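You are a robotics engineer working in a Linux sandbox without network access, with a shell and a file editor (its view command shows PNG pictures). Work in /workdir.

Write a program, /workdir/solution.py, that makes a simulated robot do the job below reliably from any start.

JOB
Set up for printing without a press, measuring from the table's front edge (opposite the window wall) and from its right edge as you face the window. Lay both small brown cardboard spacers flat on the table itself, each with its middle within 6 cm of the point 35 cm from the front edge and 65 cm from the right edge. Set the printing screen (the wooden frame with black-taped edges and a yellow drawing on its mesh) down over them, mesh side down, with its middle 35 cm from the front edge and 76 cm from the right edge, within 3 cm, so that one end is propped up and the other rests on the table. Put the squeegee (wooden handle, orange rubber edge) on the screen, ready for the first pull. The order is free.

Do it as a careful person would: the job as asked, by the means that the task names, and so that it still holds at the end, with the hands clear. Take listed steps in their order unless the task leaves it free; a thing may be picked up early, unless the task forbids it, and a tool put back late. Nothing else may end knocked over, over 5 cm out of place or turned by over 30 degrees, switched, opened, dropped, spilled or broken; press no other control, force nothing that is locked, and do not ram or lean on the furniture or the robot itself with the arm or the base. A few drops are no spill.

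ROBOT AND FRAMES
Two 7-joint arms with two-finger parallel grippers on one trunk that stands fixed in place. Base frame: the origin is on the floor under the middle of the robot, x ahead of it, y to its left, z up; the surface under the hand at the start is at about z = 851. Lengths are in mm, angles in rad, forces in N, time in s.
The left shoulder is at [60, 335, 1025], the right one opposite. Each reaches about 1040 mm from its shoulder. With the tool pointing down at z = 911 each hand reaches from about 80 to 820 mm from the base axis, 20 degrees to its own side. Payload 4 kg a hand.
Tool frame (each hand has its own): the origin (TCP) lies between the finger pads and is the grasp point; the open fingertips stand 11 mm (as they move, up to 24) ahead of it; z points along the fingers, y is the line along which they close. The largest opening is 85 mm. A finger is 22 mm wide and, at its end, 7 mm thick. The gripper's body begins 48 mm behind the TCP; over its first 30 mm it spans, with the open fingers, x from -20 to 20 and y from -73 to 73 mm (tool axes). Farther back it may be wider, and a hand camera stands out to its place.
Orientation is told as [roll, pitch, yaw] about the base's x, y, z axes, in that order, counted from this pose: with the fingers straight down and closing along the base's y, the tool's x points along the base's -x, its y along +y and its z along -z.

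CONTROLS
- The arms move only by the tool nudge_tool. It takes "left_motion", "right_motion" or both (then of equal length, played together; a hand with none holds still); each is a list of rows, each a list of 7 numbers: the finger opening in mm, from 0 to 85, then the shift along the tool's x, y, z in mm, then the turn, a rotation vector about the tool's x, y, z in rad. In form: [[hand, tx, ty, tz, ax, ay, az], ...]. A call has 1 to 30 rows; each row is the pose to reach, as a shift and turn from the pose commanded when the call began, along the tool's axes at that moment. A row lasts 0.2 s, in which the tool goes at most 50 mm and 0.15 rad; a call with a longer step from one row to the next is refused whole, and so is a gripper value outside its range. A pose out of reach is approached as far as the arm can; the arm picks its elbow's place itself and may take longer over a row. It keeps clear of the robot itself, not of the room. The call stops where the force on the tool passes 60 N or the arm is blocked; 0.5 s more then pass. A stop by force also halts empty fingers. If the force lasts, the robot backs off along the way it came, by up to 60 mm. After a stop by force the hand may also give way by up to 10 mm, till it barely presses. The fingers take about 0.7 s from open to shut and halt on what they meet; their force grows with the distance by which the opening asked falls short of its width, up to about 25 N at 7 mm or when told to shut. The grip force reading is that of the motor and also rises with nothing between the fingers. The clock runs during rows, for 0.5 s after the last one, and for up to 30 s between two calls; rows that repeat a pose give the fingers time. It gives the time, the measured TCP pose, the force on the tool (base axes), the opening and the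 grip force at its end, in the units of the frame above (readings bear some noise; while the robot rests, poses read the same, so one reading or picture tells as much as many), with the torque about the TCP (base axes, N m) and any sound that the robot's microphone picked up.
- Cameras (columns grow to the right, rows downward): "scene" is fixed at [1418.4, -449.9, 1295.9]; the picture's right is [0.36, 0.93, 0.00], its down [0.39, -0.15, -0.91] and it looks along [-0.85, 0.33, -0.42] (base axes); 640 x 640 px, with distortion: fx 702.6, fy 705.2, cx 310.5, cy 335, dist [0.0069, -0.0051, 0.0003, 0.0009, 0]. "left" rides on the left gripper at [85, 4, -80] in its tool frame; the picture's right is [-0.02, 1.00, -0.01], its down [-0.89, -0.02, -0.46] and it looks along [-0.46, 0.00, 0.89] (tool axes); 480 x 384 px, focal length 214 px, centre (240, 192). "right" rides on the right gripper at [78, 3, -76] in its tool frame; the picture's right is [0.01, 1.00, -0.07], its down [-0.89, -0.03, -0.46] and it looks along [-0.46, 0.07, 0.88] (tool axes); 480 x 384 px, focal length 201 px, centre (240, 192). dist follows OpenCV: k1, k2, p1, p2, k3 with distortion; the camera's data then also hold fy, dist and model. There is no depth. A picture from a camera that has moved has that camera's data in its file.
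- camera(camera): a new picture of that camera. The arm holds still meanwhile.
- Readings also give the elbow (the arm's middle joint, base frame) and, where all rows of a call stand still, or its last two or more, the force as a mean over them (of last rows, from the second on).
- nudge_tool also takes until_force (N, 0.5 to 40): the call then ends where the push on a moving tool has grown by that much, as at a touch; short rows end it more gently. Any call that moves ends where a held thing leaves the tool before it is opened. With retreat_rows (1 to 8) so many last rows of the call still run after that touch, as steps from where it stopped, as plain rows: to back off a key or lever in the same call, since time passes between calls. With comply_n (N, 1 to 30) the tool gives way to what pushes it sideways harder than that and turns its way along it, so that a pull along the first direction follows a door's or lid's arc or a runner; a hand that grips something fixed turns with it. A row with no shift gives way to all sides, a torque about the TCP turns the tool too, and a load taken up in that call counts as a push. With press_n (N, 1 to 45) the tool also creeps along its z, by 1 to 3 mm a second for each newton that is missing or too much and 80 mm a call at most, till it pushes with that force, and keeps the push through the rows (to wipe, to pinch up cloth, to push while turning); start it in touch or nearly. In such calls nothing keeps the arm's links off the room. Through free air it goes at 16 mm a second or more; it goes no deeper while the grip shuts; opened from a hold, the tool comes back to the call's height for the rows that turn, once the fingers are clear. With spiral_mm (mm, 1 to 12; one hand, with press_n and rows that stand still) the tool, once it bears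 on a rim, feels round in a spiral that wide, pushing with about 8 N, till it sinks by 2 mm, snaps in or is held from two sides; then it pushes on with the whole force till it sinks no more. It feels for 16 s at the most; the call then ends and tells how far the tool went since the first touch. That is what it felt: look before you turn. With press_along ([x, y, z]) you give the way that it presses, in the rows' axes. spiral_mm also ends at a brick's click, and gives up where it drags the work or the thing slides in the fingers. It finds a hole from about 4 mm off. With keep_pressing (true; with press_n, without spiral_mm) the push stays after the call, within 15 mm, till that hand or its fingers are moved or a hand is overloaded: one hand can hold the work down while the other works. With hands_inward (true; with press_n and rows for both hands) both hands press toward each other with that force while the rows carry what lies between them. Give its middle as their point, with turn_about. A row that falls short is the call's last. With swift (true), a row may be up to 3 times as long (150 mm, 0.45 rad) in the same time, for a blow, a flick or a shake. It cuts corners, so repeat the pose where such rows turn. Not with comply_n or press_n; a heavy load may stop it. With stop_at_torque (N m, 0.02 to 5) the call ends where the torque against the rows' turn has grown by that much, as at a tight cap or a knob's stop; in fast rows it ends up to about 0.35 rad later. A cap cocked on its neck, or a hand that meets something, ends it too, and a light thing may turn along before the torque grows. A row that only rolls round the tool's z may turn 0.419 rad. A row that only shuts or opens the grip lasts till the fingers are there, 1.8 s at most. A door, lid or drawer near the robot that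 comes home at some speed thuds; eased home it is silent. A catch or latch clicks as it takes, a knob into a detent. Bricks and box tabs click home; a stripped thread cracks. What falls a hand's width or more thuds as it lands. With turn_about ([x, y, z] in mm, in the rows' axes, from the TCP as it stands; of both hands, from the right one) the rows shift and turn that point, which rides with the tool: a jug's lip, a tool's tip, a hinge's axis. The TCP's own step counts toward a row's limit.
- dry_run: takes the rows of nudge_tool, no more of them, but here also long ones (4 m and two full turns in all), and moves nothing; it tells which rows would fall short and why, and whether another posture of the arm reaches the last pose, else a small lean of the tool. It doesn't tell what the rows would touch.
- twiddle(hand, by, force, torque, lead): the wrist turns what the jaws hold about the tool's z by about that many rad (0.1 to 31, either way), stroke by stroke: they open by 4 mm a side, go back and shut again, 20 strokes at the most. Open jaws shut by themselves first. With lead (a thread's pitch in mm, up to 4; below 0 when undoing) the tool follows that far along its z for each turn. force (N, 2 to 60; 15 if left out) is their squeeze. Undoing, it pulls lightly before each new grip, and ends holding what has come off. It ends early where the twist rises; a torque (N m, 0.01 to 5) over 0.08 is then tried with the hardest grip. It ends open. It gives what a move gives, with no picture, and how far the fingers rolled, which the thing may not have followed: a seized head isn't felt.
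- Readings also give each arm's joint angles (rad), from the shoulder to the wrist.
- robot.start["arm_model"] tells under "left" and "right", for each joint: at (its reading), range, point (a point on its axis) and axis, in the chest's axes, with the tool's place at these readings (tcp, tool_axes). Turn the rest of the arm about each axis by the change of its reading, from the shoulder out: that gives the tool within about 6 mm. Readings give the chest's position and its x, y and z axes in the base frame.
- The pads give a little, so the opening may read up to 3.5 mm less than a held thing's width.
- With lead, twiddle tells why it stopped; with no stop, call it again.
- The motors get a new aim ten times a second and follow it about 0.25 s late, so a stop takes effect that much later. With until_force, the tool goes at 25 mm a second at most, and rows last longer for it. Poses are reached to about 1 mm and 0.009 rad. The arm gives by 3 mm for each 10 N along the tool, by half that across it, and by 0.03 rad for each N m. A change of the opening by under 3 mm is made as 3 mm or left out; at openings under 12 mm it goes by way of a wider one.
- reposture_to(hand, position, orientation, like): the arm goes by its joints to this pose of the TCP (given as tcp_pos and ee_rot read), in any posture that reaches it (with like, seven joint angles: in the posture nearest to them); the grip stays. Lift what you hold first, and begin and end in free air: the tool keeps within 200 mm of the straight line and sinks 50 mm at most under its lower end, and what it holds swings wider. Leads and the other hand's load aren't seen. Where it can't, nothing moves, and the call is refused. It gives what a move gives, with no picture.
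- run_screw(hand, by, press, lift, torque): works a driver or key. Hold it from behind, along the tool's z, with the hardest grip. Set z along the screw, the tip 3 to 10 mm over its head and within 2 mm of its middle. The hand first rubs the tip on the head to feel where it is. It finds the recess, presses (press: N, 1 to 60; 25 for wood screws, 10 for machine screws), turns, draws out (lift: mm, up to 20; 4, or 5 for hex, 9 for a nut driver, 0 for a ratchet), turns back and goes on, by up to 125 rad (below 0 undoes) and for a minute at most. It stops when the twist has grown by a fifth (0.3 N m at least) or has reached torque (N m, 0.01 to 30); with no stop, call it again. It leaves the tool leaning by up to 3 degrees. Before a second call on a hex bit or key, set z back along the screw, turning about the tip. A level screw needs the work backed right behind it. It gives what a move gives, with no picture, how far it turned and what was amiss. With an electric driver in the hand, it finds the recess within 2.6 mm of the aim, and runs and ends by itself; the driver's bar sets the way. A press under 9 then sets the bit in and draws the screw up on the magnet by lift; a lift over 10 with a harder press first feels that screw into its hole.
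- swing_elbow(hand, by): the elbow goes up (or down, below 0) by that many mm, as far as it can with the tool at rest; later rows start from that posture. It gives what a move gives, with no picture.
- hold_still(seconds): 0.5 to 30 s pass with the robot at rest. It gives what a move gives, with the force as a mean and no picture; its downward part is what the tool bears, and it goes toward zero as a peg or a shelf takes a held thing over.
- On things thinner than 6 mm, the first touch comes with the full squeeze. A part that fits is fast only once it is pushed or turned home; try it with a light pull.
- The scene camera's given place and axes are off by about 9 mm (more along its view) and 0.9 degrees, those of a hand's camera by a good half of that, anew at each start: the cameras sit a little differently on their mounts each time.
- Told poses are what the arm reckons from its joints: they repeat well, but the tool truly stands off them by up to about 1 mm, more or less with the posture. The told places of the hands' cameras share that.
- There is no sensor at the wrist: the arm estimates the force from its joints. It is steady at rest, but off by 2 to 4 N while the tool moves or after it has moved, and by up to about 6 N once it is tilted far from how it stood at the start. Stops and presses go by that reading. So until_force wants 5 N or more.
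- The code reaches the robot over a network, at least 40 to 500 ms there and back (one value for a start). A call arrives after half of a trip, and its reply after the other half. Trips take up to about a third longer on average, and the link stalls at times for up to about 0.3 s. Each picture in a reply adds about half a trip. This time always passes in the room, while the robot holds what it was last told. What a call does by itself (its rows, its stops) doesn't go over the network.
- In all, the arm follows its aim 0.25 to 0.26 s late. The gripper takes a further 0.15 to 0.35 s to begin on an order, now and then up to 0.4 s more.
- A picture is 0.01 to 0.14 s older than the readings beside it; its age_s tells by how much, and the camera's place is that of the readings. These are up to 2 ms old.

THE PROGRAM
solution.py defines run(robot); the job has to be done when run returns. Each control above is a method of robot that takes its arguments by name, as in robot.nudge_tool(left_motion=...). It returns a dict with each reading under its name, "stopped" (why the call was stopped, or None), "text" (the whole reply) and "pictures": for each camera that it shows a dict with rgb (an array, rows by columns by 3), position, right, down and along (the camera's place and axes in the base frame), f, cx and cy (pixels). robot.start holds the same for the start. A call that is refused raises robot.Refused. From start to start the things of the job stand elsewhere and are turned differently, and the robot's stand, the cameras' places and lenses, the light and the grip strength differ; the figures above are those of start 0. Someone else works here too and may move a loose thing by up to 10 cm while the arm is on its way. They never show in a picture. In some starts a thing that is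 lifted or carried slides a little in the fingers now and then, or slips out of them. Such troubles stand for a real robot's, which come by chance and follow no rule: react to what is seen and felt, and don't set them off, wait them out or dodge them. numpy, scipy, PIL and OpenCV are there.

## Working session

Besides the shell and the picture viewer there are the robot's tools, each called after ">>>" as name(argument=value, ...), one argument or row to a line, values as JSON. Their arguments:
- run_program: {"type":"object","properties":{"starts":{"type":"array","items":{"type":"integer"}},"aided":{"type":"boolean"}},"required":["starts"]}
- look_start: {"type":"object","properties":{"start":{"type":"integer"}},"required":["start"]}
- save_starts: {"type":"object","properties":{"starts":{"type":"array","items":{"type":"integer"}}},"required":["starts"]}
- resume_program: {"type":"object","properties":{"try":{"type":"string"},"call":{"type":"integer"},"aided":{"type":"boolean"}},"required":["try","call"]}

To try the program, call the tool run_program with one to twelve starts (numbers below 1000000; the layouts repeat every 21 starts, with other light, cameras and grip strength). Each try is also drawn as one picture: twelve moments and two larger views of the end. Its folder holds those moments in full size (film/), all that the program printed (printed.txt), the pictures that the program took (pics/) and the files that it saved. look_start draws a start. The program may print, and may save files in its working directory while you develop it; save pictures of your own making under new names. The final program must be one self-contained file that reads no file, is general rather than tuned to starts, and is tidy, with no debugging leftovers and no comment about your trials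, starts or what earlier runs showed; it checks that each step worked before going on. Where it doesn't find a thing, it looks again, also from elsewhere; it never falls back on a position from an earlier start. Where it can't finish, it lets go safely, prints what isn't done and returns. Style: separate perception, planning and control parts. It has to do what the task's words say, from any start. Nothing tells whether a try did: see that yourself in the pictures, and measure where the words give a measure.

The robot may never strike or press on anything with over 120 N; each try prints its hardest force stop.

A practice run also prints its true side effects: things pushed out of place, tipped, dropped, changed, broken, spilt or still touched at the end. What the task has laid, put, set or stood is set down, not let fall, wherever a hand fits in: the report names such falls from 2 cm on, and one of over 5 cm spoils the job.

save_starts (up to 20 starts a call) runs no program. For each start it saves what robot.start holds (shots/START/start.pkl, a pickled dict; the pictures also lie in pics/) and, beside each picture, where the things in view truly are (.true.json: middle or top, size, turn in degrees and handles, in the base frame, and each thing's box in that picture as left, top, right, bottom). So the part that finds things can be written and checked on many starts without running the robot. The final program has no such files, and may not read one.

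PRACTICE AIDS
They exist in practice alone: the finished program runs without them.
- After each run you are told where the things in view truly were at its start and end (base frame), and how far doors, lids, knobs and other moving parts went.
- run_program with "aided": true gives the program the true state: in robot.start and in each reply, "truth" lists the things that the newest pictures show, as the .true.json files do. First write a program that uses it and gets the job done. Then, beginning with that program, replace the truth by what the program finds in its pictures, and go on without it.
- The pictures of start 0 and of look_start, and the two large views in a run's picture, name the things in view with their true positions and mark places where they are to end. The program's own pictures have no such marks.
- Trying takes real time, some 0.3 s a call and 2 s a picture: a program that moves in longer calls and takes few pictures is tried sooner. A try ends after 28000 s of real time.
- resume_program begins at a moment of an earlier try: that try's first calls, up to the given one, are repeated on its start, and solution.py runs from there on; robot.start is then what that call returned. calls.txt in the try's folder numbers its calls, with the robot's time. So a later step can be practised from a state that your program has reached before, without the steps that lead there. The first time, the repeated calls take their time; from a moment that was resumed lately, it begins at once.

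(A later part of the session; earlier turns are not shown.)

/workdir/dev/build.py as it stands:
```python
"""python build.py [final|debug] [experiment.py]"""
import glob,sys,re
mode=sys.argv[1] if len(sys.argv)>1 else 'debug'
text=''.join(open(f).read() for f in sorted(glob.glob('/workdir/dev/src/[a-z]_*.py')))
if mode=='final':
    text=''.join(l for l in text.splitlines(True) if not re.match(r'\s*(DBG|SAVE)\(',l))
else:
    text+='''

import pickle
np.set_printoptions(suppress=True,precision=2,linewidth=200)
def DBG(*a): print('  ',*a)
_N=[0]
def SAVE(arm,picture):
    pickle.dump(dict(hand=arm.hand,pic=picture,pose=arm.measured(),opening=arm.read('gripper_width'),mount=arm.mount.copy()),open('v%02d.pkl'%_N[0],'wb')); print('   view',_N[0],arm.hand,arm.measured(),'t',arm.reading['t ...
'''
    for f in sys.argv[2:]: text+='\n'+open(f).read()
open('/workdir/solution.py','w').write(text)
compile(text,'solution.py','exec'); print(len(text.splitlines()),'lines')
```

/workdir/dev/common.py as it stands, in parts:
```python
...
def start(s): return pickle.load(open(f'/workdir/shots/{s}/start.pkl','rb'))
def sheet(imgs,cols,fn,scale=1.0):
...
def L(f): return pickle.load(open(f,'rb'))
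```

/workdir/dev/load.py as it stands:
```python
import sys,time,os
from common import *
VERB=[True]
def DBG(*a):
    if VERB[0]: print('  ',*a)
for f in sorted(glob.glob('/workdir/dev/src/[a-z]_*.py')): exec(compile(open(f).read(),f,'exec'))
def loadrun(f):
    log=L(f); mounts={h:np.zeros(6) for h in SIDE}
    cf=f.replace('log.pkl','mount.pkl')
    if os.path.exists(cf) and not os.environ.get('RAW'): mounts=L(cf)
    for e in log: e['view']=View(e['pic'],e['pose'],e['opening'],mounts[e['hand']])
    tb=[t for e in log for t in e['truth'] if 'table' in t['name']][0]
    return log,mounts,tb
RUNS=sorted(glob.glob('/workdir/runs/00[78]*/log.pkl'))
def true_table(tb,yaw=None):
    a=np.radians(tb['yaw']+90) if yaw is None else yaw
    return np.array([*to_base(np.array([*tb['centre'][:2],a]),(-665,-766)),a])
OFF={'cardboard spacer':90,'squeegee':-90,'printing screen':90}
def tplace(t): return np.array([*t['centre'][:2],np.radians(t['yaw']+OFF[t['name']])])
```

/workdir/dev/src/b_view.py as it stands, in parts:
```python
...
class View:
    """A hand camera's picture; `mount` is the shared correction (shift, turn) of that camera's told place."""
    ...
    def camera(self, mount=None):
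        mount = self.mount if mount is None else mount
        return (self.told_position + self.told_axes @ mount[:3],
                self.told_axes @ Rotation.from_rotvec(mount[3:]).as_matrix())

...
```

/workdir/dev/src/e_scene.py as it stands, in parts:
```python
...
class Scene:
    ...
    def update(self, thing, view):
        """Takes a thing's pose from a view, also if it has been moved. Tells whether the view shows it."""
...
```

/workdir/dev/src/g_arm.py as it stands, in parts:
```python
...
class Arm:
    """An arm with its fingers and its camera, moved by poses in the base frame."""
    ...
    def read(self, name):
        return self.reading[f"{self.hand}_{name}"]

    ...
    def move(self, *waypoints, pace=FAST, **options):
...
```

>>> run_program(
  starts=[0,1],
)

```text
start 0: the program ran to its end; ended at 257 s after 118 calls; force stops 0; side effects: none; picture: runs/010_start0/film.png
truly, at the start (base frame, mm): cardboard spacer middle [455.0, -21.0, 853.0], turned 136.0 degrees; work table middle [1026.0, 175.0, 426.0], turned -97.0 degrees; cardboard spacer middle [470.0, 52.0, 853.0], turned 96.0 degrees; printing screen middle [735.0, -239.0, 860.0], turned -84.0 degrees; squeegee middle [401.0, -244.0, 862.0], turned 84.0 degrees
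truly, at the end (base frame, mm): work table middle [1026.0, 175.0, 426.0], turned -97.0 degrees; printing screen middle [712.0, 187.0, 863.0], turned -97.0 degrees; squeegee middle [721.0, 258.0, 866.0], turned -7.0 degrees
 164.8
   confirm (array([-0.14, -0.02,  0.  ,  0.  ,  0.  , -0.  ]), np.float64(0.0))
   take depth [ 0.2  -0.18 -0.02 -0.   -0.    0.  ]
   width 28.8 25.0 [0.5, -0.3, 2.5]
   miss right [572.87 203.49 906.37   0.     0.35  -1.69] [ -44.27 -378.69    0.43    0.      0.     -0.  ] stopped in row 5 (right hand): the held thing left the tool; the comma [0.4, -0.7, 1.8]
   view 24 right [ 576.2  -178.9  1145.7     0.      0.3    -3.26] t 181.8
   update screen uv [388.39 326.43] by [ 33.78 -38.52  -2.8   -0.    -0.     0.13] z 0.0 [-0.   -0.    0.66] shown 0.98
   PLAN screen right grasp [ 561.59 -231.71  880.37   -0.     -0.35   -4.7 ] release [572.87 203.49 883.17   0.    -0.35  -4.83] lift 26.0 to [350. 742.]
   view 25 right [ 562.   -245.3   917.9     0.     -0.35   -4.7 ] t 186.8
   confirm (array([-0.51,  2.15,  0.  ,  0.  ,  0.  ,  0.  ]), np.float64(0.0))
   take depth [-0.18  0.03  0.04  0.    0.    0.  ]
   width 28.8 25.2 [1.5, -0.8, 3.3]
   miss right [572.87 203.49 880.17   0.    -0.35  -4.83] [-0.37 -0.69 11.73 -0.01 -0.    0.01] stopped in row 9 (right hand): the force on the tool changed by as muc [-0.7, -0.8, 0.0]
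   set down [-0.04 -0.42  9.77 -0.01 -0.    0.01]
   view 26 left [ 620.8   198.9  1145.3     0.      0.3     3.02] t 217.6
   update screen uv [349.23 743.14] by [-0.64  1.22  1.07 -0.01 -0.    0.01] z 3.9 [-0.38 -0.   -6.39] shown 1.0
   PLAN squeegee left grasp [ 386.22 -241.91  878.87    0.1     0.01    4.62] release [721.3  273.41 880.22   0.07   0.     3.02] lift 34.6 to [349.23 813.14]
   view 27 left [ 381.8  -242.3   919.2     0.1     0.01    4.61] t 222.0
   update squeegee uv [ 91.73 276.22] by [-0.2  -0.91 -3.04 -0.01  0.03 -0.01] z 0.0 [ 0.   -0.   -5.84] shown 0.91
   take depth [-0.01  0.05  0.17  0.    0.    0.  ]
   width 79.7 25.1 [-0.8, -2.1, 0.5]
   miss left [721.3  273.41 877.22   0.07   0.     3.02] [ 0.6  -0.61  3.28  0.    0.    0.  ] stopped in row 16 (left hand): the force on the tool changed by as muc [0.7, -0.9, 0.3]
   set down [ 0.63 -0.64  0.93  0.    0.    0.  ]
   view 28 left [703.9  335.8  996.8    0.     0.3    1.45] t 249.3
   update squeegee uv [350.9  812.35] by [ 1.57 -0.98 -0.2  -0.   -0.01 -0.  ] z 3.8 [ -0.28  -0.85 -96.76] shown 0.98
   view 29 left [ 619.1   199.2  1147.      0.      0.3     3.03] t 252.8
   update screen uv [349.46 743.03] by [ 0.22 -0.14  0.02 -0.   -0.    0.  ] z 3.9 [-0.44 -0.01 -6.38] shown 1.0
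Done: the screen is propped on both spacers, with the squeegee on it.

start 1: the program ran to its end; ended at 556 s after 241 calls; force stops 0; side effects: none; picture: runs/010_start1/film.png
truly, at the start (base frame, mm): cardboard spacer middle [429.0, 101.0, 849.0], turned 115.0 degrees; work table middle [910.0, 323.0, 422.0], turned -89.0 degrees; cardboard spacer middle [428.0, 328.0, 849.0], turned -122.0 degrees; printing screen middle [757.0, -157.0, 856.0], turned -76.0 degrees; squeegee middle [459.0, -244.0, 858.0], turned -176.0 degrees; short tape strip middle [635.0, 583.0, 852.0], its own corners [[624.0, 638.0, 849.0], [622.0, 530.0, 863.0], [646.0, 529.0, 860.0], [648.0, 637.0, 849.0]], 100% lying open; long tape strip middle [575.0, 647.0, 855.0], its own corners [[543.0, 784.0, 858.0], [562.0, 510.0, 880.0], [609.0, 511.0, 871.0], [591.0, 786.0, 861.0]], 100% lying open; short tape strip middle [677.0, 584.0, 850.0], its own corners [[655.0, 636.0, 849.0], [676.0, 529.0, 858.0], [699.0, 533.0, 854.0], [679.0, 640.0, 849.0]], 100% lying open; release paper middle [622.0, 648.0, 856.0], its own corners [[528.0, 796.0, 860.0], [550.0, 494.0, 890.0], [717.0, 499.0, 859.0], [696.0, 801.0, 884.0]], 100% lying open
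truly, at the end (base frame, mm): work table middle [910.0, 323.0, 422.0], turned -89.0 degrees; printing screen middle [595.0, 291.0, 859.0], turned -89.0 degrees; squeegee middle [332.0, 24.0, 858.0], turned -89.0 degrees; long tape strip middle [575.0, 647.0, 855.0], its own corners [[543.0, 784.0, 858.0], [562.0, 510.0, 880.0], [609.0, 511.0, 871.0], [591.0, 786.0, 861.0]], 100% lying open; short tape strip middle [635.0, 583.0, 852.0], its own corners [[624.0, 638.0, 849.0], [622.0, 530.0, 863.0], [646.0, 529.0, 860.0], [648.0, 637.0, 849.0]], 100% lying open; release paper middle [622.0, 648.0, 856.0], its own corners [[528.0, 796.0, 860.0], [550.0, 494.0, 890.0], [717.0, 499.0, 859.0], [696.0, 801.0, 884.0]], 100% lying open; short tape strip middle [677.0, 584.0, 850.0], its own corners [[655.0, 636.0, 849.0], [676.0, 529.0, 858.0], [699.0, 533.0, 854.0], [679.0, 640.0, 849.0]], 100% lying open; short tape strip middle [627.0, 717.0, 851.0], its own corners [[607.0, 769.0, 858.0], [624.0, 661.0, 849.0], [647.0, 665.0, 849.0], [631.0, 772.0, 862.0]], 100% lying open; short tape strip middle [669.0, 718.0, 854.0], its own corners [[657.0, 772.0, 865.0], [657.0, 664.0, 848.0], [681.0, 663.0, 848.0], [681.0, 770.0, 869.0]], 100% lying open
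1    0.07   0.     1.59] t 509.8
   miss left [408.76  24.49 988.39   0.     0.3    0.02] [-6.16  2.81 -3.79  0.   -0.03  0.18]  [-2.0, 1.5, 0.9]
   view 85 left [402.6   27.3  984.6    0.     0.27   0.2 ] t 514.5
   update squeegee uv [ 79.14 480.28] by [-0.13  0.14  0.   -0.    0.   -0.  ] z 0.0 [  0.    0.  181.1] shown 1.0
   PLAN squeegee left grasp [345.31  43.4  872.02   0.07   0.     1.59] release [571.38 374.85 876.02   0.07   0.     3.17] lift 36.6 to [347.5  811.81]
   view 86 left [348.2   43.3  911.5    0.07   0.     1.59] t 519.0
   miss left [408.63  24.6  988.39   0.     0.3    0.02] [-5.53  2.9  -3.69  0.   -0.03  0.18]  [-3.0, 0.1, 0.0]
   view 87 left [403.1   27.5  984.7    0.     0.27   0.2 ] t 523.8
   update squeegee uv [ 79.13 480.32] by [-0.01  0.03  0.   -0.   -0.    0.  ] z 0.0 [  0.    0.  181.1] shown 1.0
   PLAN squeegee left grasp [345.3   43.43 872.02   0.07   0.     1.59] release [571.38 374.85 876.02   0.07   0.     3.17] lift 36.6 to [347.5  811.81]
   view 88 left [348.4   43.   911.7    0.07   0.     1.6 ] t 528.2
   miss left [408.62  24.65 988.39   0.     0.3    0.02] [-5.32  3.05 -4.29  0.   -0.03  0.18]  [-2.3, -0.7, 0.8]
   view 89 left [403.3   27.7  984.1    0.     0.27   0.2 ] t 533.0
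   update squeegee uv [ 79.19 480.28] by [ 0.07 -0.03 -0.    0.    0.   -0.  ] z 0.0 [  0.     0.   181.09] shown 1.0
   PLAN squeegee left grasp [345.37  43.39 872.02   0.07   0.     1.59] release [571.38 374.85 876.02   0.07   0.     3.17] lift 36.6 to [347.5  811.81]
   view 90 left [348.2   43.5  911.7    0.07  -0.01   1.59] t 537.5
   miss left [408.68  24.6  988.39   0.     0.3    0.02] [-5.68  3.5  -3.39  0.   -0.03  0.16]  [-2.6, 0.2, -0.7]
   view 91 left [403.    28.1  985.     0.     0.27   0.18] t 542.1
   update squeegee uv [ 79.09 480.27] by [-0.1  -0.01  0.   -0.   -0.   -0.  ] z 0.0 [  0.     0.   181.06] shown 1.0
   PLAN squeegee left grasp [345.28  43.37 872.02   0.07   0.     1.59] release [571.38 374.85 876.02   0.07   0.     3.17] lift 36.6 to [347.5  811.81]
   view 92 left [346.9   43.1  911.7    0.07  -0.     1.59] t 546.6
   miss left [408.58  24.54 988.39   0.     0.3    0.02] [-6.18  3.16 -3.99  0.   -0.03  0.16]  [-2.4, 1.3, -0.6]
   view 93 left [402.4   27.7  984.4    0.     0.27   0.18] t 551.4
   update squeegee uv [ 79.2  480.31] by [ 0.11  0.04 -0.   -0.    0.    0.  ] z 0.0 [  0.     0.   181.09] shown 1.0
Stopped: the things don't end up where they are put. Not done: putting the squeegee on it.
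```

```bash
cd /workdir && cut -c1-210 runs/010_start0/printed.txt | head -75; wc -l dev/src/*
```

```text
   view 0 left [ 435.7  147.8 1111.9    0.     0.     0. ] t 0.0
   view 1 right [ 414.7 -198.  1132.9    0.    -0.     0. ] t 0.0
   view 2 left [ 399.6   380.3  1080.8    -0.01    0.35    0.3 ] t 5.1
   view 3 left [ 599.8   329.6  1050.7     0.      0.25    1.57] t 8.3
   view 4 left [ 620.4  149.3 1140.7   -0.     0.2    2.4] t 10.8
   view 5 left [ 429.9   230.2  1070.2     0.      0.      3.14] t 13.2
   view 6 left [450.4 149.8 990.5  -0.    0.1   1.6] t 16.9
   view 7 left [ 349.8  120.1 1070.8    0.     0.2    0. ] t 20.6
   view 8 right [ 400.3  -420.   1080.6     0.      0.35   -0.4 ] t 26.5
   view 9 right [ 520.   -469.9  1041.3     0.      0.25   -1.57] t 29.6
   view 10 right [ 639.6 -299.8 1141.3    0.     0.2   -2.4] t 32.2
   view 11 right [ 429.5  -330.2  1070.9    -0.      0.     -3.14] t 34.6
   view 12 right [ 420.2 -149.5  991.    -0.     0.1   -1.6] t 38.3
   view 13 right [ 349.7 -100.5 1070.6   -0.     0.2   -0. ] t 42.0
   calib 1278 1188 0.51 [-0.3  7.1 -6.3] [-0.1   0.72  0.05] 851.9
   calib 690 650 0.46 [ 4.  -0.1  5.4] [0.04 0.19 0.14] 851.1
   touch spot right [ 498. -412.] 105.39449701004318
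   miss right [ 498.   -412.    852.92    0.      0.     -1.17] [-0.6   0.5   9.38  0.    0.    0.  ] stopped in row 20 (right hand): the force on the tool changed by as mu [-0.2, -0.2, 2.3]
   touch spot left [660. 166.] 178.5721142843977
   miss left [660.   166.   852.92   0.     0.     0.73] [-0.4  -1.2   9.08  0.    0.   -0.  ] stopped in row 20 (left hand): the force on the tool changed by as muc [-1.0, -0.9, 3.5]
   touch 851.5166007675946 [np.float64(850.9), np.float64(850.6)]
   calib 1273 1196 0.55 [-0.3  6.7 -5.4] [-0.1   0.72  0.03] 850.8
   calib 675 640 0.46 [ 4.  -0.2  5.7] [0.04 0.19 0.14] 850.8
   rough table 0.35 0.28
   edges [(131, 108), (26, 26)]
   table [ 277.66 -507.63   -0.12] 850.75
   stock [('screen', array([ 734.65, -235.78,  852.15,   -0.  ,   -0.  ,    0.11]), np.float64(0.78)), ('squeegee', array([ 401.28, -243.13,  853.79,    0.01,   -0.03,   -0.1 ]), np.float64(1.0)), ('spacer', ar
   view 14 left [ 644.8   419.4  1142.2     0.      0.3     3.03] t 99.3
   bare until 939.0
   PLAN spacer left grasp [474.56  52.84 875.53   0.     0.15   3.26] release [743.51  91.99 875.53   0.     0.15   3.02] lift 9.0 to [389. 650.]
   view 15 left [467.3   51.4  915.     0.     0.14   3.26] t 102.8
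   update spacer uv [183.94 568.86] by [ 55.8  -16.64  -0.     0.     0.    -0.04] z 0.0 [-0.    0.    4.09] shown 1.0
   PLAN spacer left grasp [530.37  36.05 875.53   0.     0.15   3.21] release [743.51  91.99 875.53   0.     0.15   3.02] lift 9.0 to [389. 650.]
   view 16 left [524.4   36.4  914.5   -0.     0.15   3.22] t 105.4
   update spacer uv [184.34 568.55] by [ 0.36 -0.35  0.    0.    0.   -0.  ] z 0.0 [0.   0.   4.02] shown 1.0
   miss left [531.63  35.76 869.6   -0.     0.15   3.21] [-1.03 -0.36  4.5   0.    0.    0.  ] stopped in row 20 (left hand): the force on the tool changed by as muc [-1.3, -2.7, 2.7]
   take depth [-0.1  -0.24 -0.54  0.    0.    0.  ]
   width 38.1 18.3 [-0.3, -2.5, 4.1]
   set down [ 0.03 -0.12 -2.2   0.    0.    0.  ]
   view 17 left [667.2  101.3  951.7   -0.     0.3    3.03] t 124.7
   update spacer uv [389.18 649.79] by [ 0.16 -0.23  0.   -0.   -0.   -0.01] z 0.0 [-0.   -0.   -7.06] shown 1.0
   PLAN spacer left grasp [456.19 -21.09 874.15   0.    -0.     3.95] release [662.56 101.52 874.15   0.     0.     3.02] lift 9.0 to [311. 650.]
   view 18 left [456.9  -20.9  914.5   -0.     0.     3.95] t 128.4
   update spacer uv [119.68 503.99] by [-0.72 -0.01  0.    0.    0.   -0.01] z 0.0 [ 0.    0.   45.78] shown 1.0
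   miss left [455.48 -21.11 868.15  -0.    -0.     3.94] [ 0.12 -0.19  4.65  0.    0.    0.01] stopped in row 20 (left hand): the force on the tool changed by as muc [-0.2, -0.3, 1.6]
   take depth [ 0.12 -0.16 -0.46  0.    0.    0.01]
   width 38.1 18.3 [-0.2, -1.5, 2.0]
   set down [ 0.13 -0.22 -2.14  0.    0.    0.  ]
   view 19 left [589.6  110.1  951.5   -0.     0.29   3.03] t 148.5
   update spacer uv [311.67 649.73] by [ 0.63 -0.34  0.    0.   -0.    0.  ] z 0.0 [ 0.  -0.  -6.7] shown 1.0
   view 20 left [667.5  100.8  951.7   -0.     0.3    3.02] t 150.5
   update spacer uv [388.96 649.75] by [-0.23 -0.02 -0.    0.   -0.   -0.  ] z 0.0 [-0.   -0.   -7.23] shown 1.0
   view 21 left [590.4  110.4  952.1   -0.     0.3    3.02] t 152.4
   update spacer uv [311.56 649.69] by [-0.11 -0.03  0.   -0.    0.    0.01] z 0.0 [ 0.   -0.   -6.41] shown 1.0
   view 22 right [ 643.1  -245.4  1143.7    -0.      0.3    -3.04] t 161.1
   update screen uv [422.32 323.33] by [ 0.25 -0.15 -1.4   0.    0.   -0.  ] z 0.0 [ 0.   -0.    6.09] shown 1.0
   PLAN screen right grasp [ 595.82 -252.    880.37    0.      0.35   -1.46] release [572.87 203.49 883.17   0.     0.35  -1.69] lift 26.0 to [350. 742.]
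   view 23 right [ 596.9  -266.4   917.3    -0.      0.35   -1.46] t 164.8
   confirm (array([-0.14, -0.02,  0.  ,  0.  ,  0.  , -0.  ]), np.float64(0.0))
   take depth [ 0.2  -0.18 -0.02 -0.   -0.    0.  ]
   width 28.8 25.0 [0.5, -0.3, 2.5]
   miss right [572.87 203.49 906.37   0.     0.35  -1.69] [ -44.27 -378.69    0.43    0.      0.     -0.  ] stopped in row 5 (right hand): the held thing left the tool; the comma [0.4, -0.7, 1.8]
   view 24 right [ 576.2  -178.9  1145.7     0.      0.3    -3.26] t 181.8
   update screen uv [388.39 326.43] by [ 33.78 -38.52  -2.8   -0.    -0.     0.13] z 0.0 [-0.   -0.    0.66] shown 0.98
   PLAN screen right grasp [ 561.59 -231.71  880.37   -0.     -0.35   -4.7 ] release [572.87 203.49 883.17   0.    -0.35  -4.83] lift 26.0 to [350. 742.]
   view 25 right [ 562.   -245.3   917.9     0.     -0.35   -4.7 ] t 186.8
   confirm (array([-0.51,  2.15,  0.  ,  0.  ,  0.  ,  0.  ]), np.float64(0.0))
   take depth [-0.18  0.03  0.04  0.    0.    0.  ]
   width 28.8 25.2 [1.5, -0.8, 3.3]
   miss right [572.87 203.49 880.17   0.    -0.35  -4.83] [-0.37 -0.69 11.73 -0.01 -0.    0.01] stopped in row 9 (right hand): the force on the tool changed by as muc [-0.7, -0.8, 0.0]
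   set down [-0.04 -0.42  9.77 -0.01 -0.    0.01]
   view 26 left [ 620.8   198.9  1145.3     0.      0.3     3.02] t 217.6
   update screen uv [349.23 743.14] by [-0.64  1.22  1.07 -0.01 -0.    0.01] z 3.9 [-0.38 -0.   -6.39] shown 1.0
   PLAN squeegee left grasp [ 386.22 -241.91  878.87    0.1     0.01    4.62] release [721.3  273.41 880.22   0.07   0.     3.02] lift 34.6 to [349.23 813.14]
   view 27 left [ 381.8  -242.3   919.2     0.1     0.01    4.61] t 222.0
  116 dev/src/a_head.py
  146 dev/src/b_view.py
   99 dev/src/c_table.py
  205 dev/src/d_things.py
   67 dev/src/e_scene.py
  299 dev/src/f_plan.py
  108 dev/src/g_arm.py
  161 dev/src/h_job.py
 1201 total
```

View /workdir/runs/010_start0/film.png

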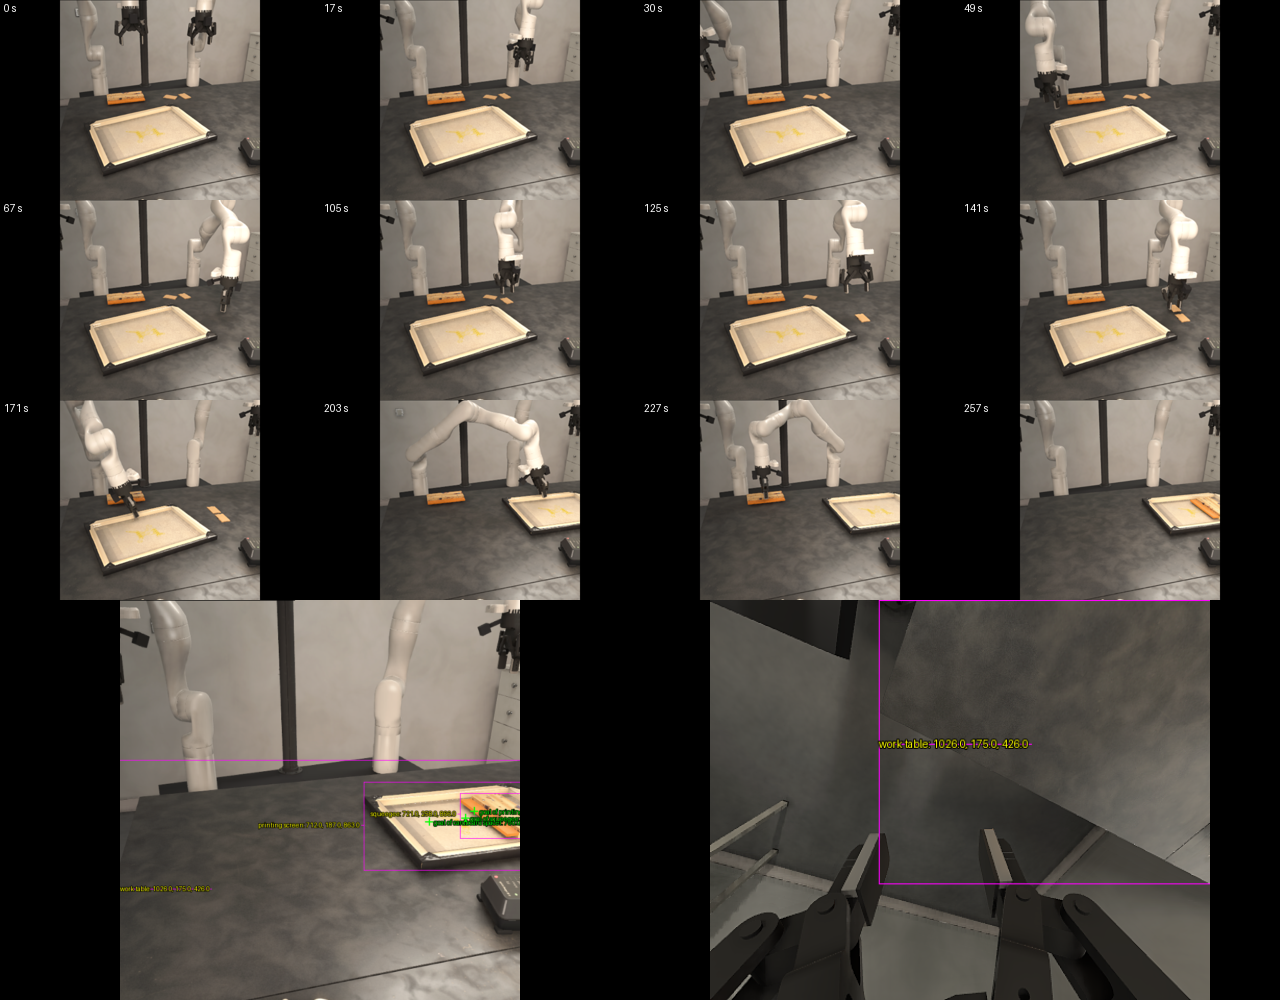

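```bash
cd /workdir && cut -c1-190 runs/010_start1/printed.txt | sed -n 15,85p; cd dev; cat > sv.py <<'E'
from load import *
import sys
def getview(run,i):
    e=L(glob.glob(f'/workdir/runs/{run}/v{i:02d}.pkl')[0]); return View(e['pic'],e['pose'],e['opening'],e['mount'])
if __name__=='__main__':
    sheet([getview(sys.argv[1],int(i)).rgb.astype(np.uint8) for i in sys.argv[2:]],3,'v.png',1.0)
E
python sv.py 010_start1 14 29 30 31 32 33
```

```text
   calib 1557 1536 0.61 [ 1.1  2.  -4.3] [0.35 0.09 0.46] 847.3
   calib 736 715 0.37 [-3.2  1.4 10.7] [ 0.46  0.08 -0.28] 848.5
   touch spot right [430. -56.] 146.1642911247477
   miss right [430.   -56.   849.32   0.     0.    -0.35] [-0.1  -0.4   8.58  0.   -0.    0.  ] stopped in row 20 (right hand): the force on the tool changed by as mu [1.2, -0.3, -0.1]
   touch spot left [690. 308.] 154.20765220960988
   miss left [690.   308.   849.32   0.     0.     0.96] [-0.6   0.3   8.68  0.    0.   -0.  ] stopped in row 18 (left hand): the force on the tool changed by as muc [0.1, 1.7, 3.2]
   touch 847.9167718278647 [np.float64(846.5), np.float64(846.6)]
   calib 1570 1545 0.64 [ 1.2  1.8 -3.7] [0.34 0.09 0.45] 846.6
   calib 762 737 0.5 [-3.2  0.5 12.4] [ 0.42  0.08 -0.24] 846.6
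   rough table 0.32 0.4
   edges [(79, 75), (44, 44)]
   table [ 263.5  -458.9     0.02] 846.5500000000001
   stock [('screen', array([ 754.94, -156.  ,  846.24,    0.  ,    0.  ,    0.25]), np.float64(0.55)), ('squeegee', array([ 458.95, -245.17,  846.27,   -0.01,   -0.01,    1.63]), np.float64(
   view 14 left [ 498.    509.4  1138.2     0.      0.3     3.16] t 105.0
   bare until 939.0
   PLAN spacer left grasp [428.23  99.84 869.95   0.    -0.     3.59] release [637.03 200.11 869.95   0.     0.     3.17] lift 9.0 to [389. 650.]
   view 15 left [428.2  99.4 908.6  -0.    0.    3.6] t 109.1
   update spacer uv [178.37 555.66] by [ 0.46  0.98  0.    0.    0.   -0.01] z 0.0 [ 0.    0.   25.41] shown 0.98
   miss left [428.69 100.83 863.95  -0.    -0.     3.59] [ 0.81 -0.33  5.05 -0.    0.    0.  ] stopped in row 20 (left hand): the force on the tool changed by as muc [-0.5, 0.3, 3.0]
   take depth [ 0.81 -0.33 -0.39 -0.    0.    0.  ]
   width 38.0 17.9 [-0.5, -1.3, 3.3]
   miss left [637.03 200.11 866.95   0.     0.     3.17] [0.37 0.69 3.15 0.   0.   0.  ] stopped in row 6 (left hand): the force on the tool changed by as much [-4.3, -0.7, 2.6]
   set down [0.4  0.66 0.98 0.   0.   0.  ]
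   view 16 left [563.3  198.4  948.4   -0.     0.3    3.17] t 131.8
   update spacer uv [387.93 650.59] by [-1.09  0.57  0.   -0.   -0.    0.01] z 0.0 [-0.   -0.    1.77] shown 1.0
   PLAN spacer left grasp [427.66 326.81 869.95  -0.     0.     2.58] release [559.05 198.27 869.95   0.     0.     3.17] lift 9.0 to [311. 650.]
   view 17 left [427.5  326.5  910.1   -0.     0.     2.58] t 135.4
   update spacer uv [183.19 781.81] by [ 0.5   0.22  0.   -0.    0.   -0.  ] z 0.0 [  0.     0.   -32.39] shown 1.0
   miss left [428.16 327.03 863.95  -0.    -0.     2.58] [ 0.34 -0.23  4.85  0.    0.    0.  ] stopped in row 20 (left hand): the force on the tool changed by as muc [-1.1, -0.4, 2.5]
   take depth [ 0.37 -0.2  -0.26 -0.    0.    0.  ]
   width 38.0 18.4 [-1.8, -1.1, 3.7]
   miss left [559.05 198.27 866.95   0.     0.     3.17] [-0.15  0.43  3.15  0.    0.    0.  ] stopped in row 6 (left hand): the force on the tool changed by as much [-1.2, -0.6, 2.8]
   set down [-0.18  0.37  1.04  0.    0.    0.  ]
   view 18 left [485.3  197.   948.3    0.     0.3    3.17] t 157.4
   update spacer uv [309.89 650.26] by [-1.12  0.24  0.    0.   -0.    0.  ] z 0.0 [ 0.   -0.    1.61] shown 1.0
   view 19 left [484.5  196.4  948.4    0.     0.3    3.17] t 159.1
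   update spacer uv [309.96 650.33] by [ 0.07  0.06  0.    0.   -0.   -0.  ] z 0.0 [ 0.   -0.    1.57] shown 1.0
   view 20 left [562.8  198.3  947.9    0.     0.3    3.18] t 161.5
   update spacer uv [387.97 650.69] by [ 0.04  0.09 -0.   -0.    0.    0.  ] z 0.0 [-0.   -0.    1.81] shown 1.0
   view 21 right [ 664.5  -178.1  1137.7     0.      0.3    -2.89] t 170.8
   update screen uv [498.66 290.72] by [ 0.21 -0.47  0.3  -0.   -0.   -0.  ] z -0.0 [ 0.  -0.  14.1] shown 1.0
   PLAN squeegee right grasp [ 459.74 -259.81  871.61   -0.08    0.01   -3.08] release [346.56  23.2  872.02  -0.07   0.    -1.55] lift 14.4 to [ 80. 480.]
   view 22 right [ 458.5  -262.9   910.8    -0.08    0.     -3.08] t 174.1
   update squeegee uv [200.29 209.34] by [-0.16  0.29  0.28  0.01  0.01  0.  ] z -0.0 [-0.   -0.   93.76] shown 0.85
   take depth [-0.22 -0.22 -0.07 -0.   -0.   -0.  ]
   width 79.6 23.8 [-0.5, 0.3, -0.8]
   miss right [346.56  23.2  869.02  -0.07   0.    -1.55] [-0.26 -0.2   2.98 -0.   -0.   -0.  ] stopped in row 8 (right hand): the force on the tool changed by as muc [-0.6, 0.3, -2.2]
   set down [-0.14 -0.17  0.81 -0.   -0.   -0.  ]
   view 23 right [410.4   24.6  988.4    0.     0.3    0.03] t 198.5
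   update squeegee uv [ 79.9  480.15] by [-0.1   0.15 -0.    0.   -0.   -0.  ] z -0.0 [  0.    -0.   181.11] shown 0.99
   PLAN screen right grasp [ 619.67 -191.77  876.16    0.      0.35   -1.32] release [455.94 286.63 878.97   0.     0.35  -1.55] lift 26.0 to [350. 742.]
   view 24 right [ 622.8  -206.4   913.2    -0.      0.35   -1.33] t 202.4
   confirm (array([ 0.68,  0.17,  0.  , -0.  ,  0.  ,  0.  ]), np.float64(0.0))
   take depth [-0.2   0.05 -0.14 -0.    0.   -0.  ]
   width 28.8 23.4 [0.9, -0.2, 0.2]
   miss right [455.94 286.63 875.97   0.     0.35  -1.55] [ 0.56  1.07  4.93  0.   -0.    0.01] stopped in row 11 (right hand): the force on the tool changed by as mu [0.2, 1.8, -1.3]
   set down [ 0.35  0.86  2.73  0.   -0.    0.  ]
   view 25 left [ 504.4   288.6  1141.1    -0.      0.3     3.17] t 235.8
   update screen uv [347.5  741.81] by [-2.5  -0.25  0.39 -0.01  0.    0.  ] z 3.2 [-0.4   0.    1.56] shown 1.0
   PLAN squeegee left grasp [346.46  23.28 872.02   0.07   0.     1.59] release [591.38 375.32 876.02   0.07   0.     3.17] lift 36.6 to [347.5  811.81]
   miss left [349.26  23.34 911.92   0.07   0.     1.59] [ 3.64  4.06 43.68  0.    0.01  0.03]  [0.2, -1.9, 1.8]
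   PLAN squeegee left grasp [346.46  23.28 872.02   0.07   0.     1.59] release [591.38 375.32 876.02   0.07   0.     3.17] lift 36.6 to [347.5  811.81]
   miss left [349.26  23.34 911.92   0.07   0.     1.59] [ 4.84  3.86 39.38  0.    0.01  0.03]  [0.1, -1.2, 2.6]
   PLAN squeegee left grasp [346.08  43.28 872.02   0.07   0.     1.59] release [571.38 374.85 876.02   0.07   0.     3.17] lift 36.6 to [347.5  811.81]
   view 26 left [349.    43.3  912.2    0.07   0.     1.59] t 242.8
   miss left [409.4   24.5  988.39   0.     0.3    0.02] [-5.3   2.8  -3.49  0.   -0.04  0.17]  [-1.8, 0.6, 1.9]
   view 27 left [404.1   27.3  984.9    0.     0.26   0.19] t 247.6
   update squeegee uv [ 79.06 480.32] by [-0.85  0.16  0.    0.    0.   -0.  ] z 0.0 [  0.     0.   181.08] shown 1.0
   PLAN squeegee left grasp [345.24  43.43 872.02   0.07   0.     1.59] release [571.38 374.85 876.02   0.07   0.     3.17] lift 36.6 to [347.5  811.81]
   view 28 left [346.8   43.1  912.1    0.07   0.     1.59] t 252.0
   miss left [408.55  24.62 988.39   0.     0.3    0.02] [-6.55  3.08 -3.79  0.01 -0.03  0.18]  [-3.7, 0.3, -1.0]
```

View /workdir/dev/v.png

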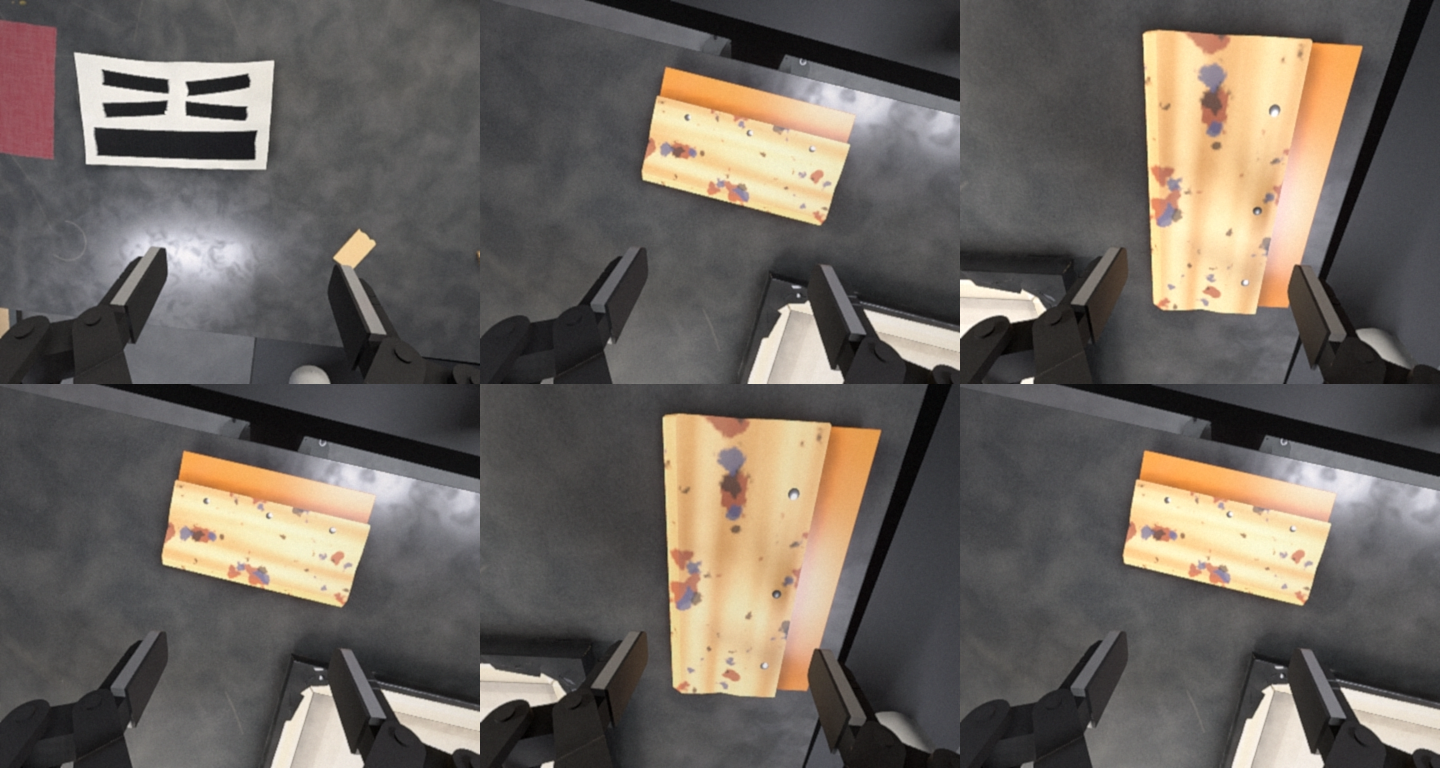

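```bash
cd /workdir && ls runs/010_start1 | grep -v '^v'; sed -n 100,116p runs/010_start1/calls.txt | cut -c1-400
```

```text
calls.txt
film
film.png
pics
printed.txt
solution.py
100 231.4 s nudge_tool
101 235.8 s nudge_tool
102 236.1 s camera
103 240.4 s nudge_tool
104 241.5 s nudge_tool
105 242.8 s nudge_tool
106 243.1 s camera
107 247.6 s nudge_tool
108 247.9 s camera
109 252.0 s nudge_tool
110 252.3 s camera
111 256.7 s nudge_tool
112 257.0 s camera
113 261.1 s nudge_tool
114 261.5 s camera
115 265.9 s nudge_tool
116 266.2 s camera
```

```bash
cd /workdir/dev && cat > e6.py <<'E'
def run(robot):
    o=robot.hold_still(seconds=0.5); robot.start.update(o)
    a=Arm(robot,'left'); print(a.pose,a.read('joint angles'),a.read('elbow'))
    def go(p):
        a.move(np.array(p,float)); print(a.pose,a.read('joint angles'),a.read('elbow')); t=a.reading['text']; print('    TEXT',[l for l in t.splitlines() if not l.startswith(('left_','right_','chest','time'))])
    go([349.26,23.34,951,0.07,0,1.59])
    go([349.26,23.34,911.92,0.07,0,1.59])
    o=robot.dry_run(left_motion=[[85,0,0,30,0,0,0]]); print(o['text'])
    robot.camera(camera='scene')
    go([349.26,23.34,890,0.07,0,1.59])
    go([409.4,24.5,988.39,0,0.3,0.02])
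    o=robot.dry_run(left_motion=[[85,0,0,0,0,0,0.3]]); print(o['text'])
    robot.camera(camera='scene')
    print(robot.start.get('arm_model',{}).get('left'))
E
python build.py debug e6.py
```

```text
1224 lines
```

>>> resume_program(
  try="010_start1",
  call=101,
)

```text
start 1: the program ran to its end; ended at 249 s after 9 calls; force stops 0; side effects: none; picture: runs/011_start1/film.png
truly, at the start (base frame, mm): cardboard spacer middle [429.0, 101.0, 849.0], turned 115.0 degrees; work table middle [910.0, 323.0, 422.0], turned -89.0 degrees; cardboard spacer middle [428.0, 328.0, 849.0], turned -122.0 degrees; printing screen middle [757.0, -157.0, 856.0], turned -76.0 degrees; squeegee middle [459.0, -244.0, 858.0], turned -176.0 degrees; short tape strip middle [635.0, 583.0, 852.0], its own corners [[624.0, 638.0, 849.0], [622.0, 530.0, 863.0], [646.0, 529.0, 860.0], [648.0, 637.0, 849.0]], 100% lying open; long tape strip middle [575.0, 647.0, 855.0], its own corners [[543.0, 784.0, 858.0], [562.0, 510.0, 880.0], [609.0, 511.0, 871.0], [591.0, 786.0, 861.0]], 100% lying open; short tape strip middle [677.0, 584.0, 850.0], its own corners [[655.0, 636.0, 849.0], [676.0, 529.0, 858.0], [699.0, 533.0, 854.0], [679.0, 640.0, 849.0]], 100% lying open; release paper middle [622.0, 648.0, 856.0], its own corners [[528.0, 796.0, 860.0], [550.0, 494.0, 890.0], [717.0, 499.0, 859.0], [696.0, 801.0, 884.0]], 100% lying open
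truly, at the end (base frame, mm): cardboard spacer middle [636.0, 198.0, 849.0], turned 91.0 degrees; work table middle [910.0, 323.0, 422.0], turned -89.0 degrees; cardboard spacer middle [558.0, 199.0, 849.0], turned -89.0 degrees; printing screen middle [595.0, 291.0, 859.0], turned -89.0 degrees; squeegee middle [332.0, 24.0, 858.0], turned -89.0 degrees
truly, parts that move: pressure roller turns from 0 (shut) to 360 (open) degrees: 0 at the start, 0 to 0 on the way, 0 at the end
 the arm can: row 15 (row 15: joint 1 at its end (1 is at the shoulder); short by 7.0 mm and 0.035 rad)', "left joints allow a turn about the tool's z of: [3.142, -2.967]"]
   miss left [349.26  23.34 911.92   0.07   0.     1.59] [ 4.34  3.36 40.08  0.    0.01  0.03]  [-2.8, 0.5, 2.3]
[353.6   26.7  952.     0.07   0.01   1.62] [3.061, -0.911, 1.585, 1.719, 0.848, 1.452, -0.072] [389.0, 345.0, 1288.0]
    TEXT ['left hand out of reach, approached as far as the arm can: row 1 (row 1: joint 1 at its end (1 is at the shoulder); short by 40.0 mm and 0.035 rad)', "left joints allow a turn about the tool's z of: [3.142, -2.967]"]
left hand would fall short: row 1 (row 1: joint 1 at its end (1 is at the shoulder); short by 10.0 mm and 0.0 rad; another posture of the arm reaches the last pose)
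   miss left [349.26  23.34 890.     0.07   0.     1.59] [ 5.24  3.66 55.1  -0.    0.02  0.03]  [-1.9, -0.8, 3.2]
[354.5   27.   945.1    0.07   0.02   1.62] [3.058, -0.918, 1.59, 1.737, 0.862, 1.431, -0.079] [390.0, 346.0, 1285.0]
    TEXT ['left hand out of reach, approached as far as the arm can: row 1 (row 1: joint 1 at its end (1 is at the shoulder); short by 25.0 mm and 0.017 rad)', "left joints allow a turn about the tool's z of: [3.142, -2.967]"]
   miss left [409.4   24.5  988.39   0.     0.3    0.02] [-5.7   1.   -4.59  0.   -0.04  0.21]  [-1.3, 0.3, 1.3]
[403.7   25.5  983.8    0.     0.26   0.23] [3.056, -1.009, 1.587, 1.408, 0.754, 1.642, 1.552] [412.0, 348.1, 1255.0]
    TEXT ['left hand out of reach, approached as far as the arm can: row 14 (row 14: joint 1 at its end (1 is at the shoulder); short by 3.0 mm and 0.105 rad)', "left joints allow a turn about the tool's z of: [1.571, -4.712]"]
every row is in reach
{'at': [2.06472, -0.41609, 1.62682, 1.54985, 0.41399, 1.56521, 2.70858], 'range': [[-3.05433, 3.05433], [-2.19911, 2.19911], [-3.05433, 3.05433], [0.03491, 2.53073], [-3.05433, 3.05433], [-2.04204, 2.04204], [-3.05433, 3.05433]], 'point': [[60.0, 330.0, -128.4], [64.7, 327.5, 0.0], [110.7, 399.3, 192.4], [148.5, 468.9, 387.4], [335.2, 375.9, 389.3], [431.2, 331.2, 388.9], [431.3, 330.6, 221.4]], 'axis': [[0.0, 0.0, -1.0], [0.8805, -0.4741, 0.0], [0.1916, 0.3559, 0.9147], [0.3837, 0.8306, -0.4036], [0.9072, -0.4208, -0.0035], [0.4208, 0.9072, -0.0015], [0.0012, -0.0022, -1.0]], 'slides': [False, False, False, False, False, False, False], 'tcp': [431.5, 330.3, 79.4], 'tool_axes': [[-1.0, 0.0013, -0.0012], [0.0013, 1.0, -0.0022], [0.0012, -0.0022, -1.0]]}
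```

```bash
cd /workdir/dev && python - <<'E'
from common import *
for s in range(0,25):
    st=start(s); print(s,[np.round(st[h+'_joint angles'],1).tolist() for h in ('left','right')],st['left_tcp_pos'],st['right_tcp_pos'])
print(start(0)['arm_model']['left']['at'],start(0)['arm_model']['right']['at'])
E
```

```text
0 [[-0.0, 0.3, -0.7, 1.3, 0.2, 1.6, 2.5], [-0.2, 0.2, -0.7, 1.4, 0.1, 1.6, 2.6]] [435.7, 147.8, 1111.9] [414.7, -198.0, 1132.9]
1 [[2.1, -0.4, 1.6, 1.6, 0.4, 1.6, 2.7], [-0.0, 0.4, -0.7, 1.4, 0.2, 1.4, 2.5]] [431.6, 330.2, 1104.3] [439.0, -137.3, 1068.8]
2 [[-0.9, 0.7, -1.7, 1.5, 0.7, 1.7, 2.4], [0.7, 0.3, -0.0, 1.2, 0.0, 1.7, 2.4]] [442.6, 315.6, 1079.8] [372.7, -50.3, 1158.0]
3 [[-0.7, 0.4, -1.5, 1.5, 0.4, 1.6, 2.3], [0.3, 0.3, -0.4, 1.3, 0.1, 1.5, 2.5]] [402.9, 221.6, 1110.4] [446.8, -110.0, 1085.2]
4 [[-0.1, 0.3, -0.7, 1.3, 0.2, 1.6, 2.6], [0.2, 0.3, -0.5, 1.4, 0.2, 1.5, 2.5]] [426.7, 171.7, 1143.5] [443.3, -121.0, 1076.8]
5 [[0.5, 0.1, -0.2, 1.4, 0.0, 1.7, 2.5], [0.6, 0.1, -0.0, 1.4, 0.0, 1.6, 2.5]] [358.4, 114.0, 1158.4] [359.9, -109.4, 1152.2]
6 [[-0.7, 0.5, -1.4, 1.4, 0.5, 1.7, 2.6], [0.3, 0.1, -0.4, 1.4, 0.0, 1.6, 2.5]] [457.1, 293.7, 1120.3] [350.2, -138.4, 1158.3]
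7 [[1.1, 0.3, 1.6, 1.4, -0.3, 1.7, -2.7], [0.4, 0.4, -0.3, 1.2, 0.1, 1.6, 2.5]] [427.4, 335.8, 1151.8] [455.3, -65.2, 1110.4]
8 [[-0.4, 0.3, -0.6, 1.5, 0.2, 1.5, 2.9], [-0.1, 0.3, -0.7, 1.3, 0.2, 1.6, 2.5]] [460.1, 289.6, 1090.1] [433.5, -153.4, 1115.1]
9 [[-0.7, 0.6, -1.5, 1.4, 0.6, 1.7, 2.4], [-0.4, 0.3, -1.0, 1.4, 0.3, 1.6, 2.5]] [468.5, 276.1, 1101.8] [421.7, -182.2, 1116.0]
10 [[0.1, 0.4, -0.7, 1.4, 0.2, 1.4, 2.4], [-0.2, 0.2, -0.6, 1.3, 0.1, 1.7, 2.7]] [443.8, 120.7, 1064.1] [413.6, -199.7, 1154.7]
11 [[-0.6, 0.4, -1.4, 1.4, 0.4, 1.7, 2.4], [0.0, 0.3, -0.6, 1.4, 0.1, 1.5, 2.6]] [409.2, 209.8, 1130.5] [433.0, -152.9, 1105.1]
12 [[-0.2, 0.3, -0.5, 1.5, 0.2, 1.4, 2.8], [0.2, 0.3, -0.5, 1.4, 0.1, 1.4, 2.5]] [479.5, 254.9, 1052.4] [442.0, -126.6, 1077.7]
13 [[1.0, 0.4, 1.4, 1.5, -0.4, 1.6, -2.8], [-0.1, 0.3, -0.6, 1.3, 0.2, 1.6, 2.6]] [453.8, 299.9, 1107.2] [427.1, -170.0, 1135.4]
14 [[0.1, 0.3, -0.5, 1.3, 0.1, 1.5, 2.6], [-0.3, 0.5, -0.9, 1.4, 0.4, 1.4, 2.5]] [436.8, 144.2, 1107.7] [499.5, -213.8, 1047.0]
15 [[-0.0, 0.1, -0.4, 1.5, 0.1, 1.6, 2.8], [-0.1, 0.3, -0.7, 1.3, 0.2, 1.6, 2.5]] [405.5, 217.2, 1125.7] [430.5, -161.6, 1138.4]
16 [[0.6, 0.1, -0.0, 1.4, 0.0, 1.6, 2.5], [-0.9, 0.4, -1.7, 1.5, 0.4, 1.7, 2.4]] [356.1, 121.2, 1153.8] [378.8, -260.9, 1146.9]
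17 [[0.1, 0.3, -0.5, 1.3, 0.2, 1.6, 2.5], [-0.4, 0.3, -1.0, 1.3, 0.2, 1.7, 2.6]] [444.5, 118.2, 1117.3] [410.3, -207.3, 1154.3]
18 [[-0.2, 0.4, -1.0, 1.4, 0.3, 1.5, 2.4], [-0.2, 0.2, -0.7, 1.4, 0.1, 1.6, 2.6]] [432.4, 156.5, 1085.0] [418.7, -190.9, 1124.1]
19 [[-0.0, 0.4, -0.5, 1.3, 0.2, 1.4, 2.7], [-0.3, 0.5, -1.0, 1.4, 0.5, 1.5, 2.5]] [508.6, 191.9, 1048.0] [501.5, -208.8, 1052.5]
20 [[0.3, 0.4, -0.4, 1.3, 0.1, 1.5, 2.5], [-0.6, 0.4, -0.9, 1.5, 0.3, 1.4, 2.7]] [451.0, 89.2, 1074.4] [462.7, -285.1, 1052.1]
21 [[-0.0, 0.3, -0.6, 1.4, 0.2, 1.5, 2.6], [-0.2, 0.3, -0.9, 1.4, 0.2, 1.5, 2.5]] [431.0, 160.5, 1088.8] [427.3, -170.3, 1095.6]
22 [[2.2, -0.5, 1.7, 1.6, 0.5, 1.5, 2.6], [0.6, 0.1, -0.0, 1.4, 0.0, 1.6, 2.5]] [453.8, 299.3, 1065.8] [358.1, -115.2, 1155.2]
23 [[0.5, 0.4, 0.9, 1.3, -0.3, 1.5, -2.8], [0.7, 0.3, -0.1, 1.4, 0.0, 1.4, 2.4]] [510.7, 369.7, 1084.5] [375.1, -29.3, 1058.4]
24 [[0.0, 0.2, -0.4, 1.4, 0.1, 1.6, 2.7], [0.2, 0.3, -0.4, 1.2, 0.1, 1.6, 2.5]] [414.5, 199.0, 1130.6] [446.0, -110.8, 1134.4]
[-0.04451, 0.32132, -0.71297, 1.34146, 0.20787, 1.55282, 2.49477] [-0.22358, 0.21625, -0.74142, 1.39522, 0.14539, 1.58424, 2.63841]
```

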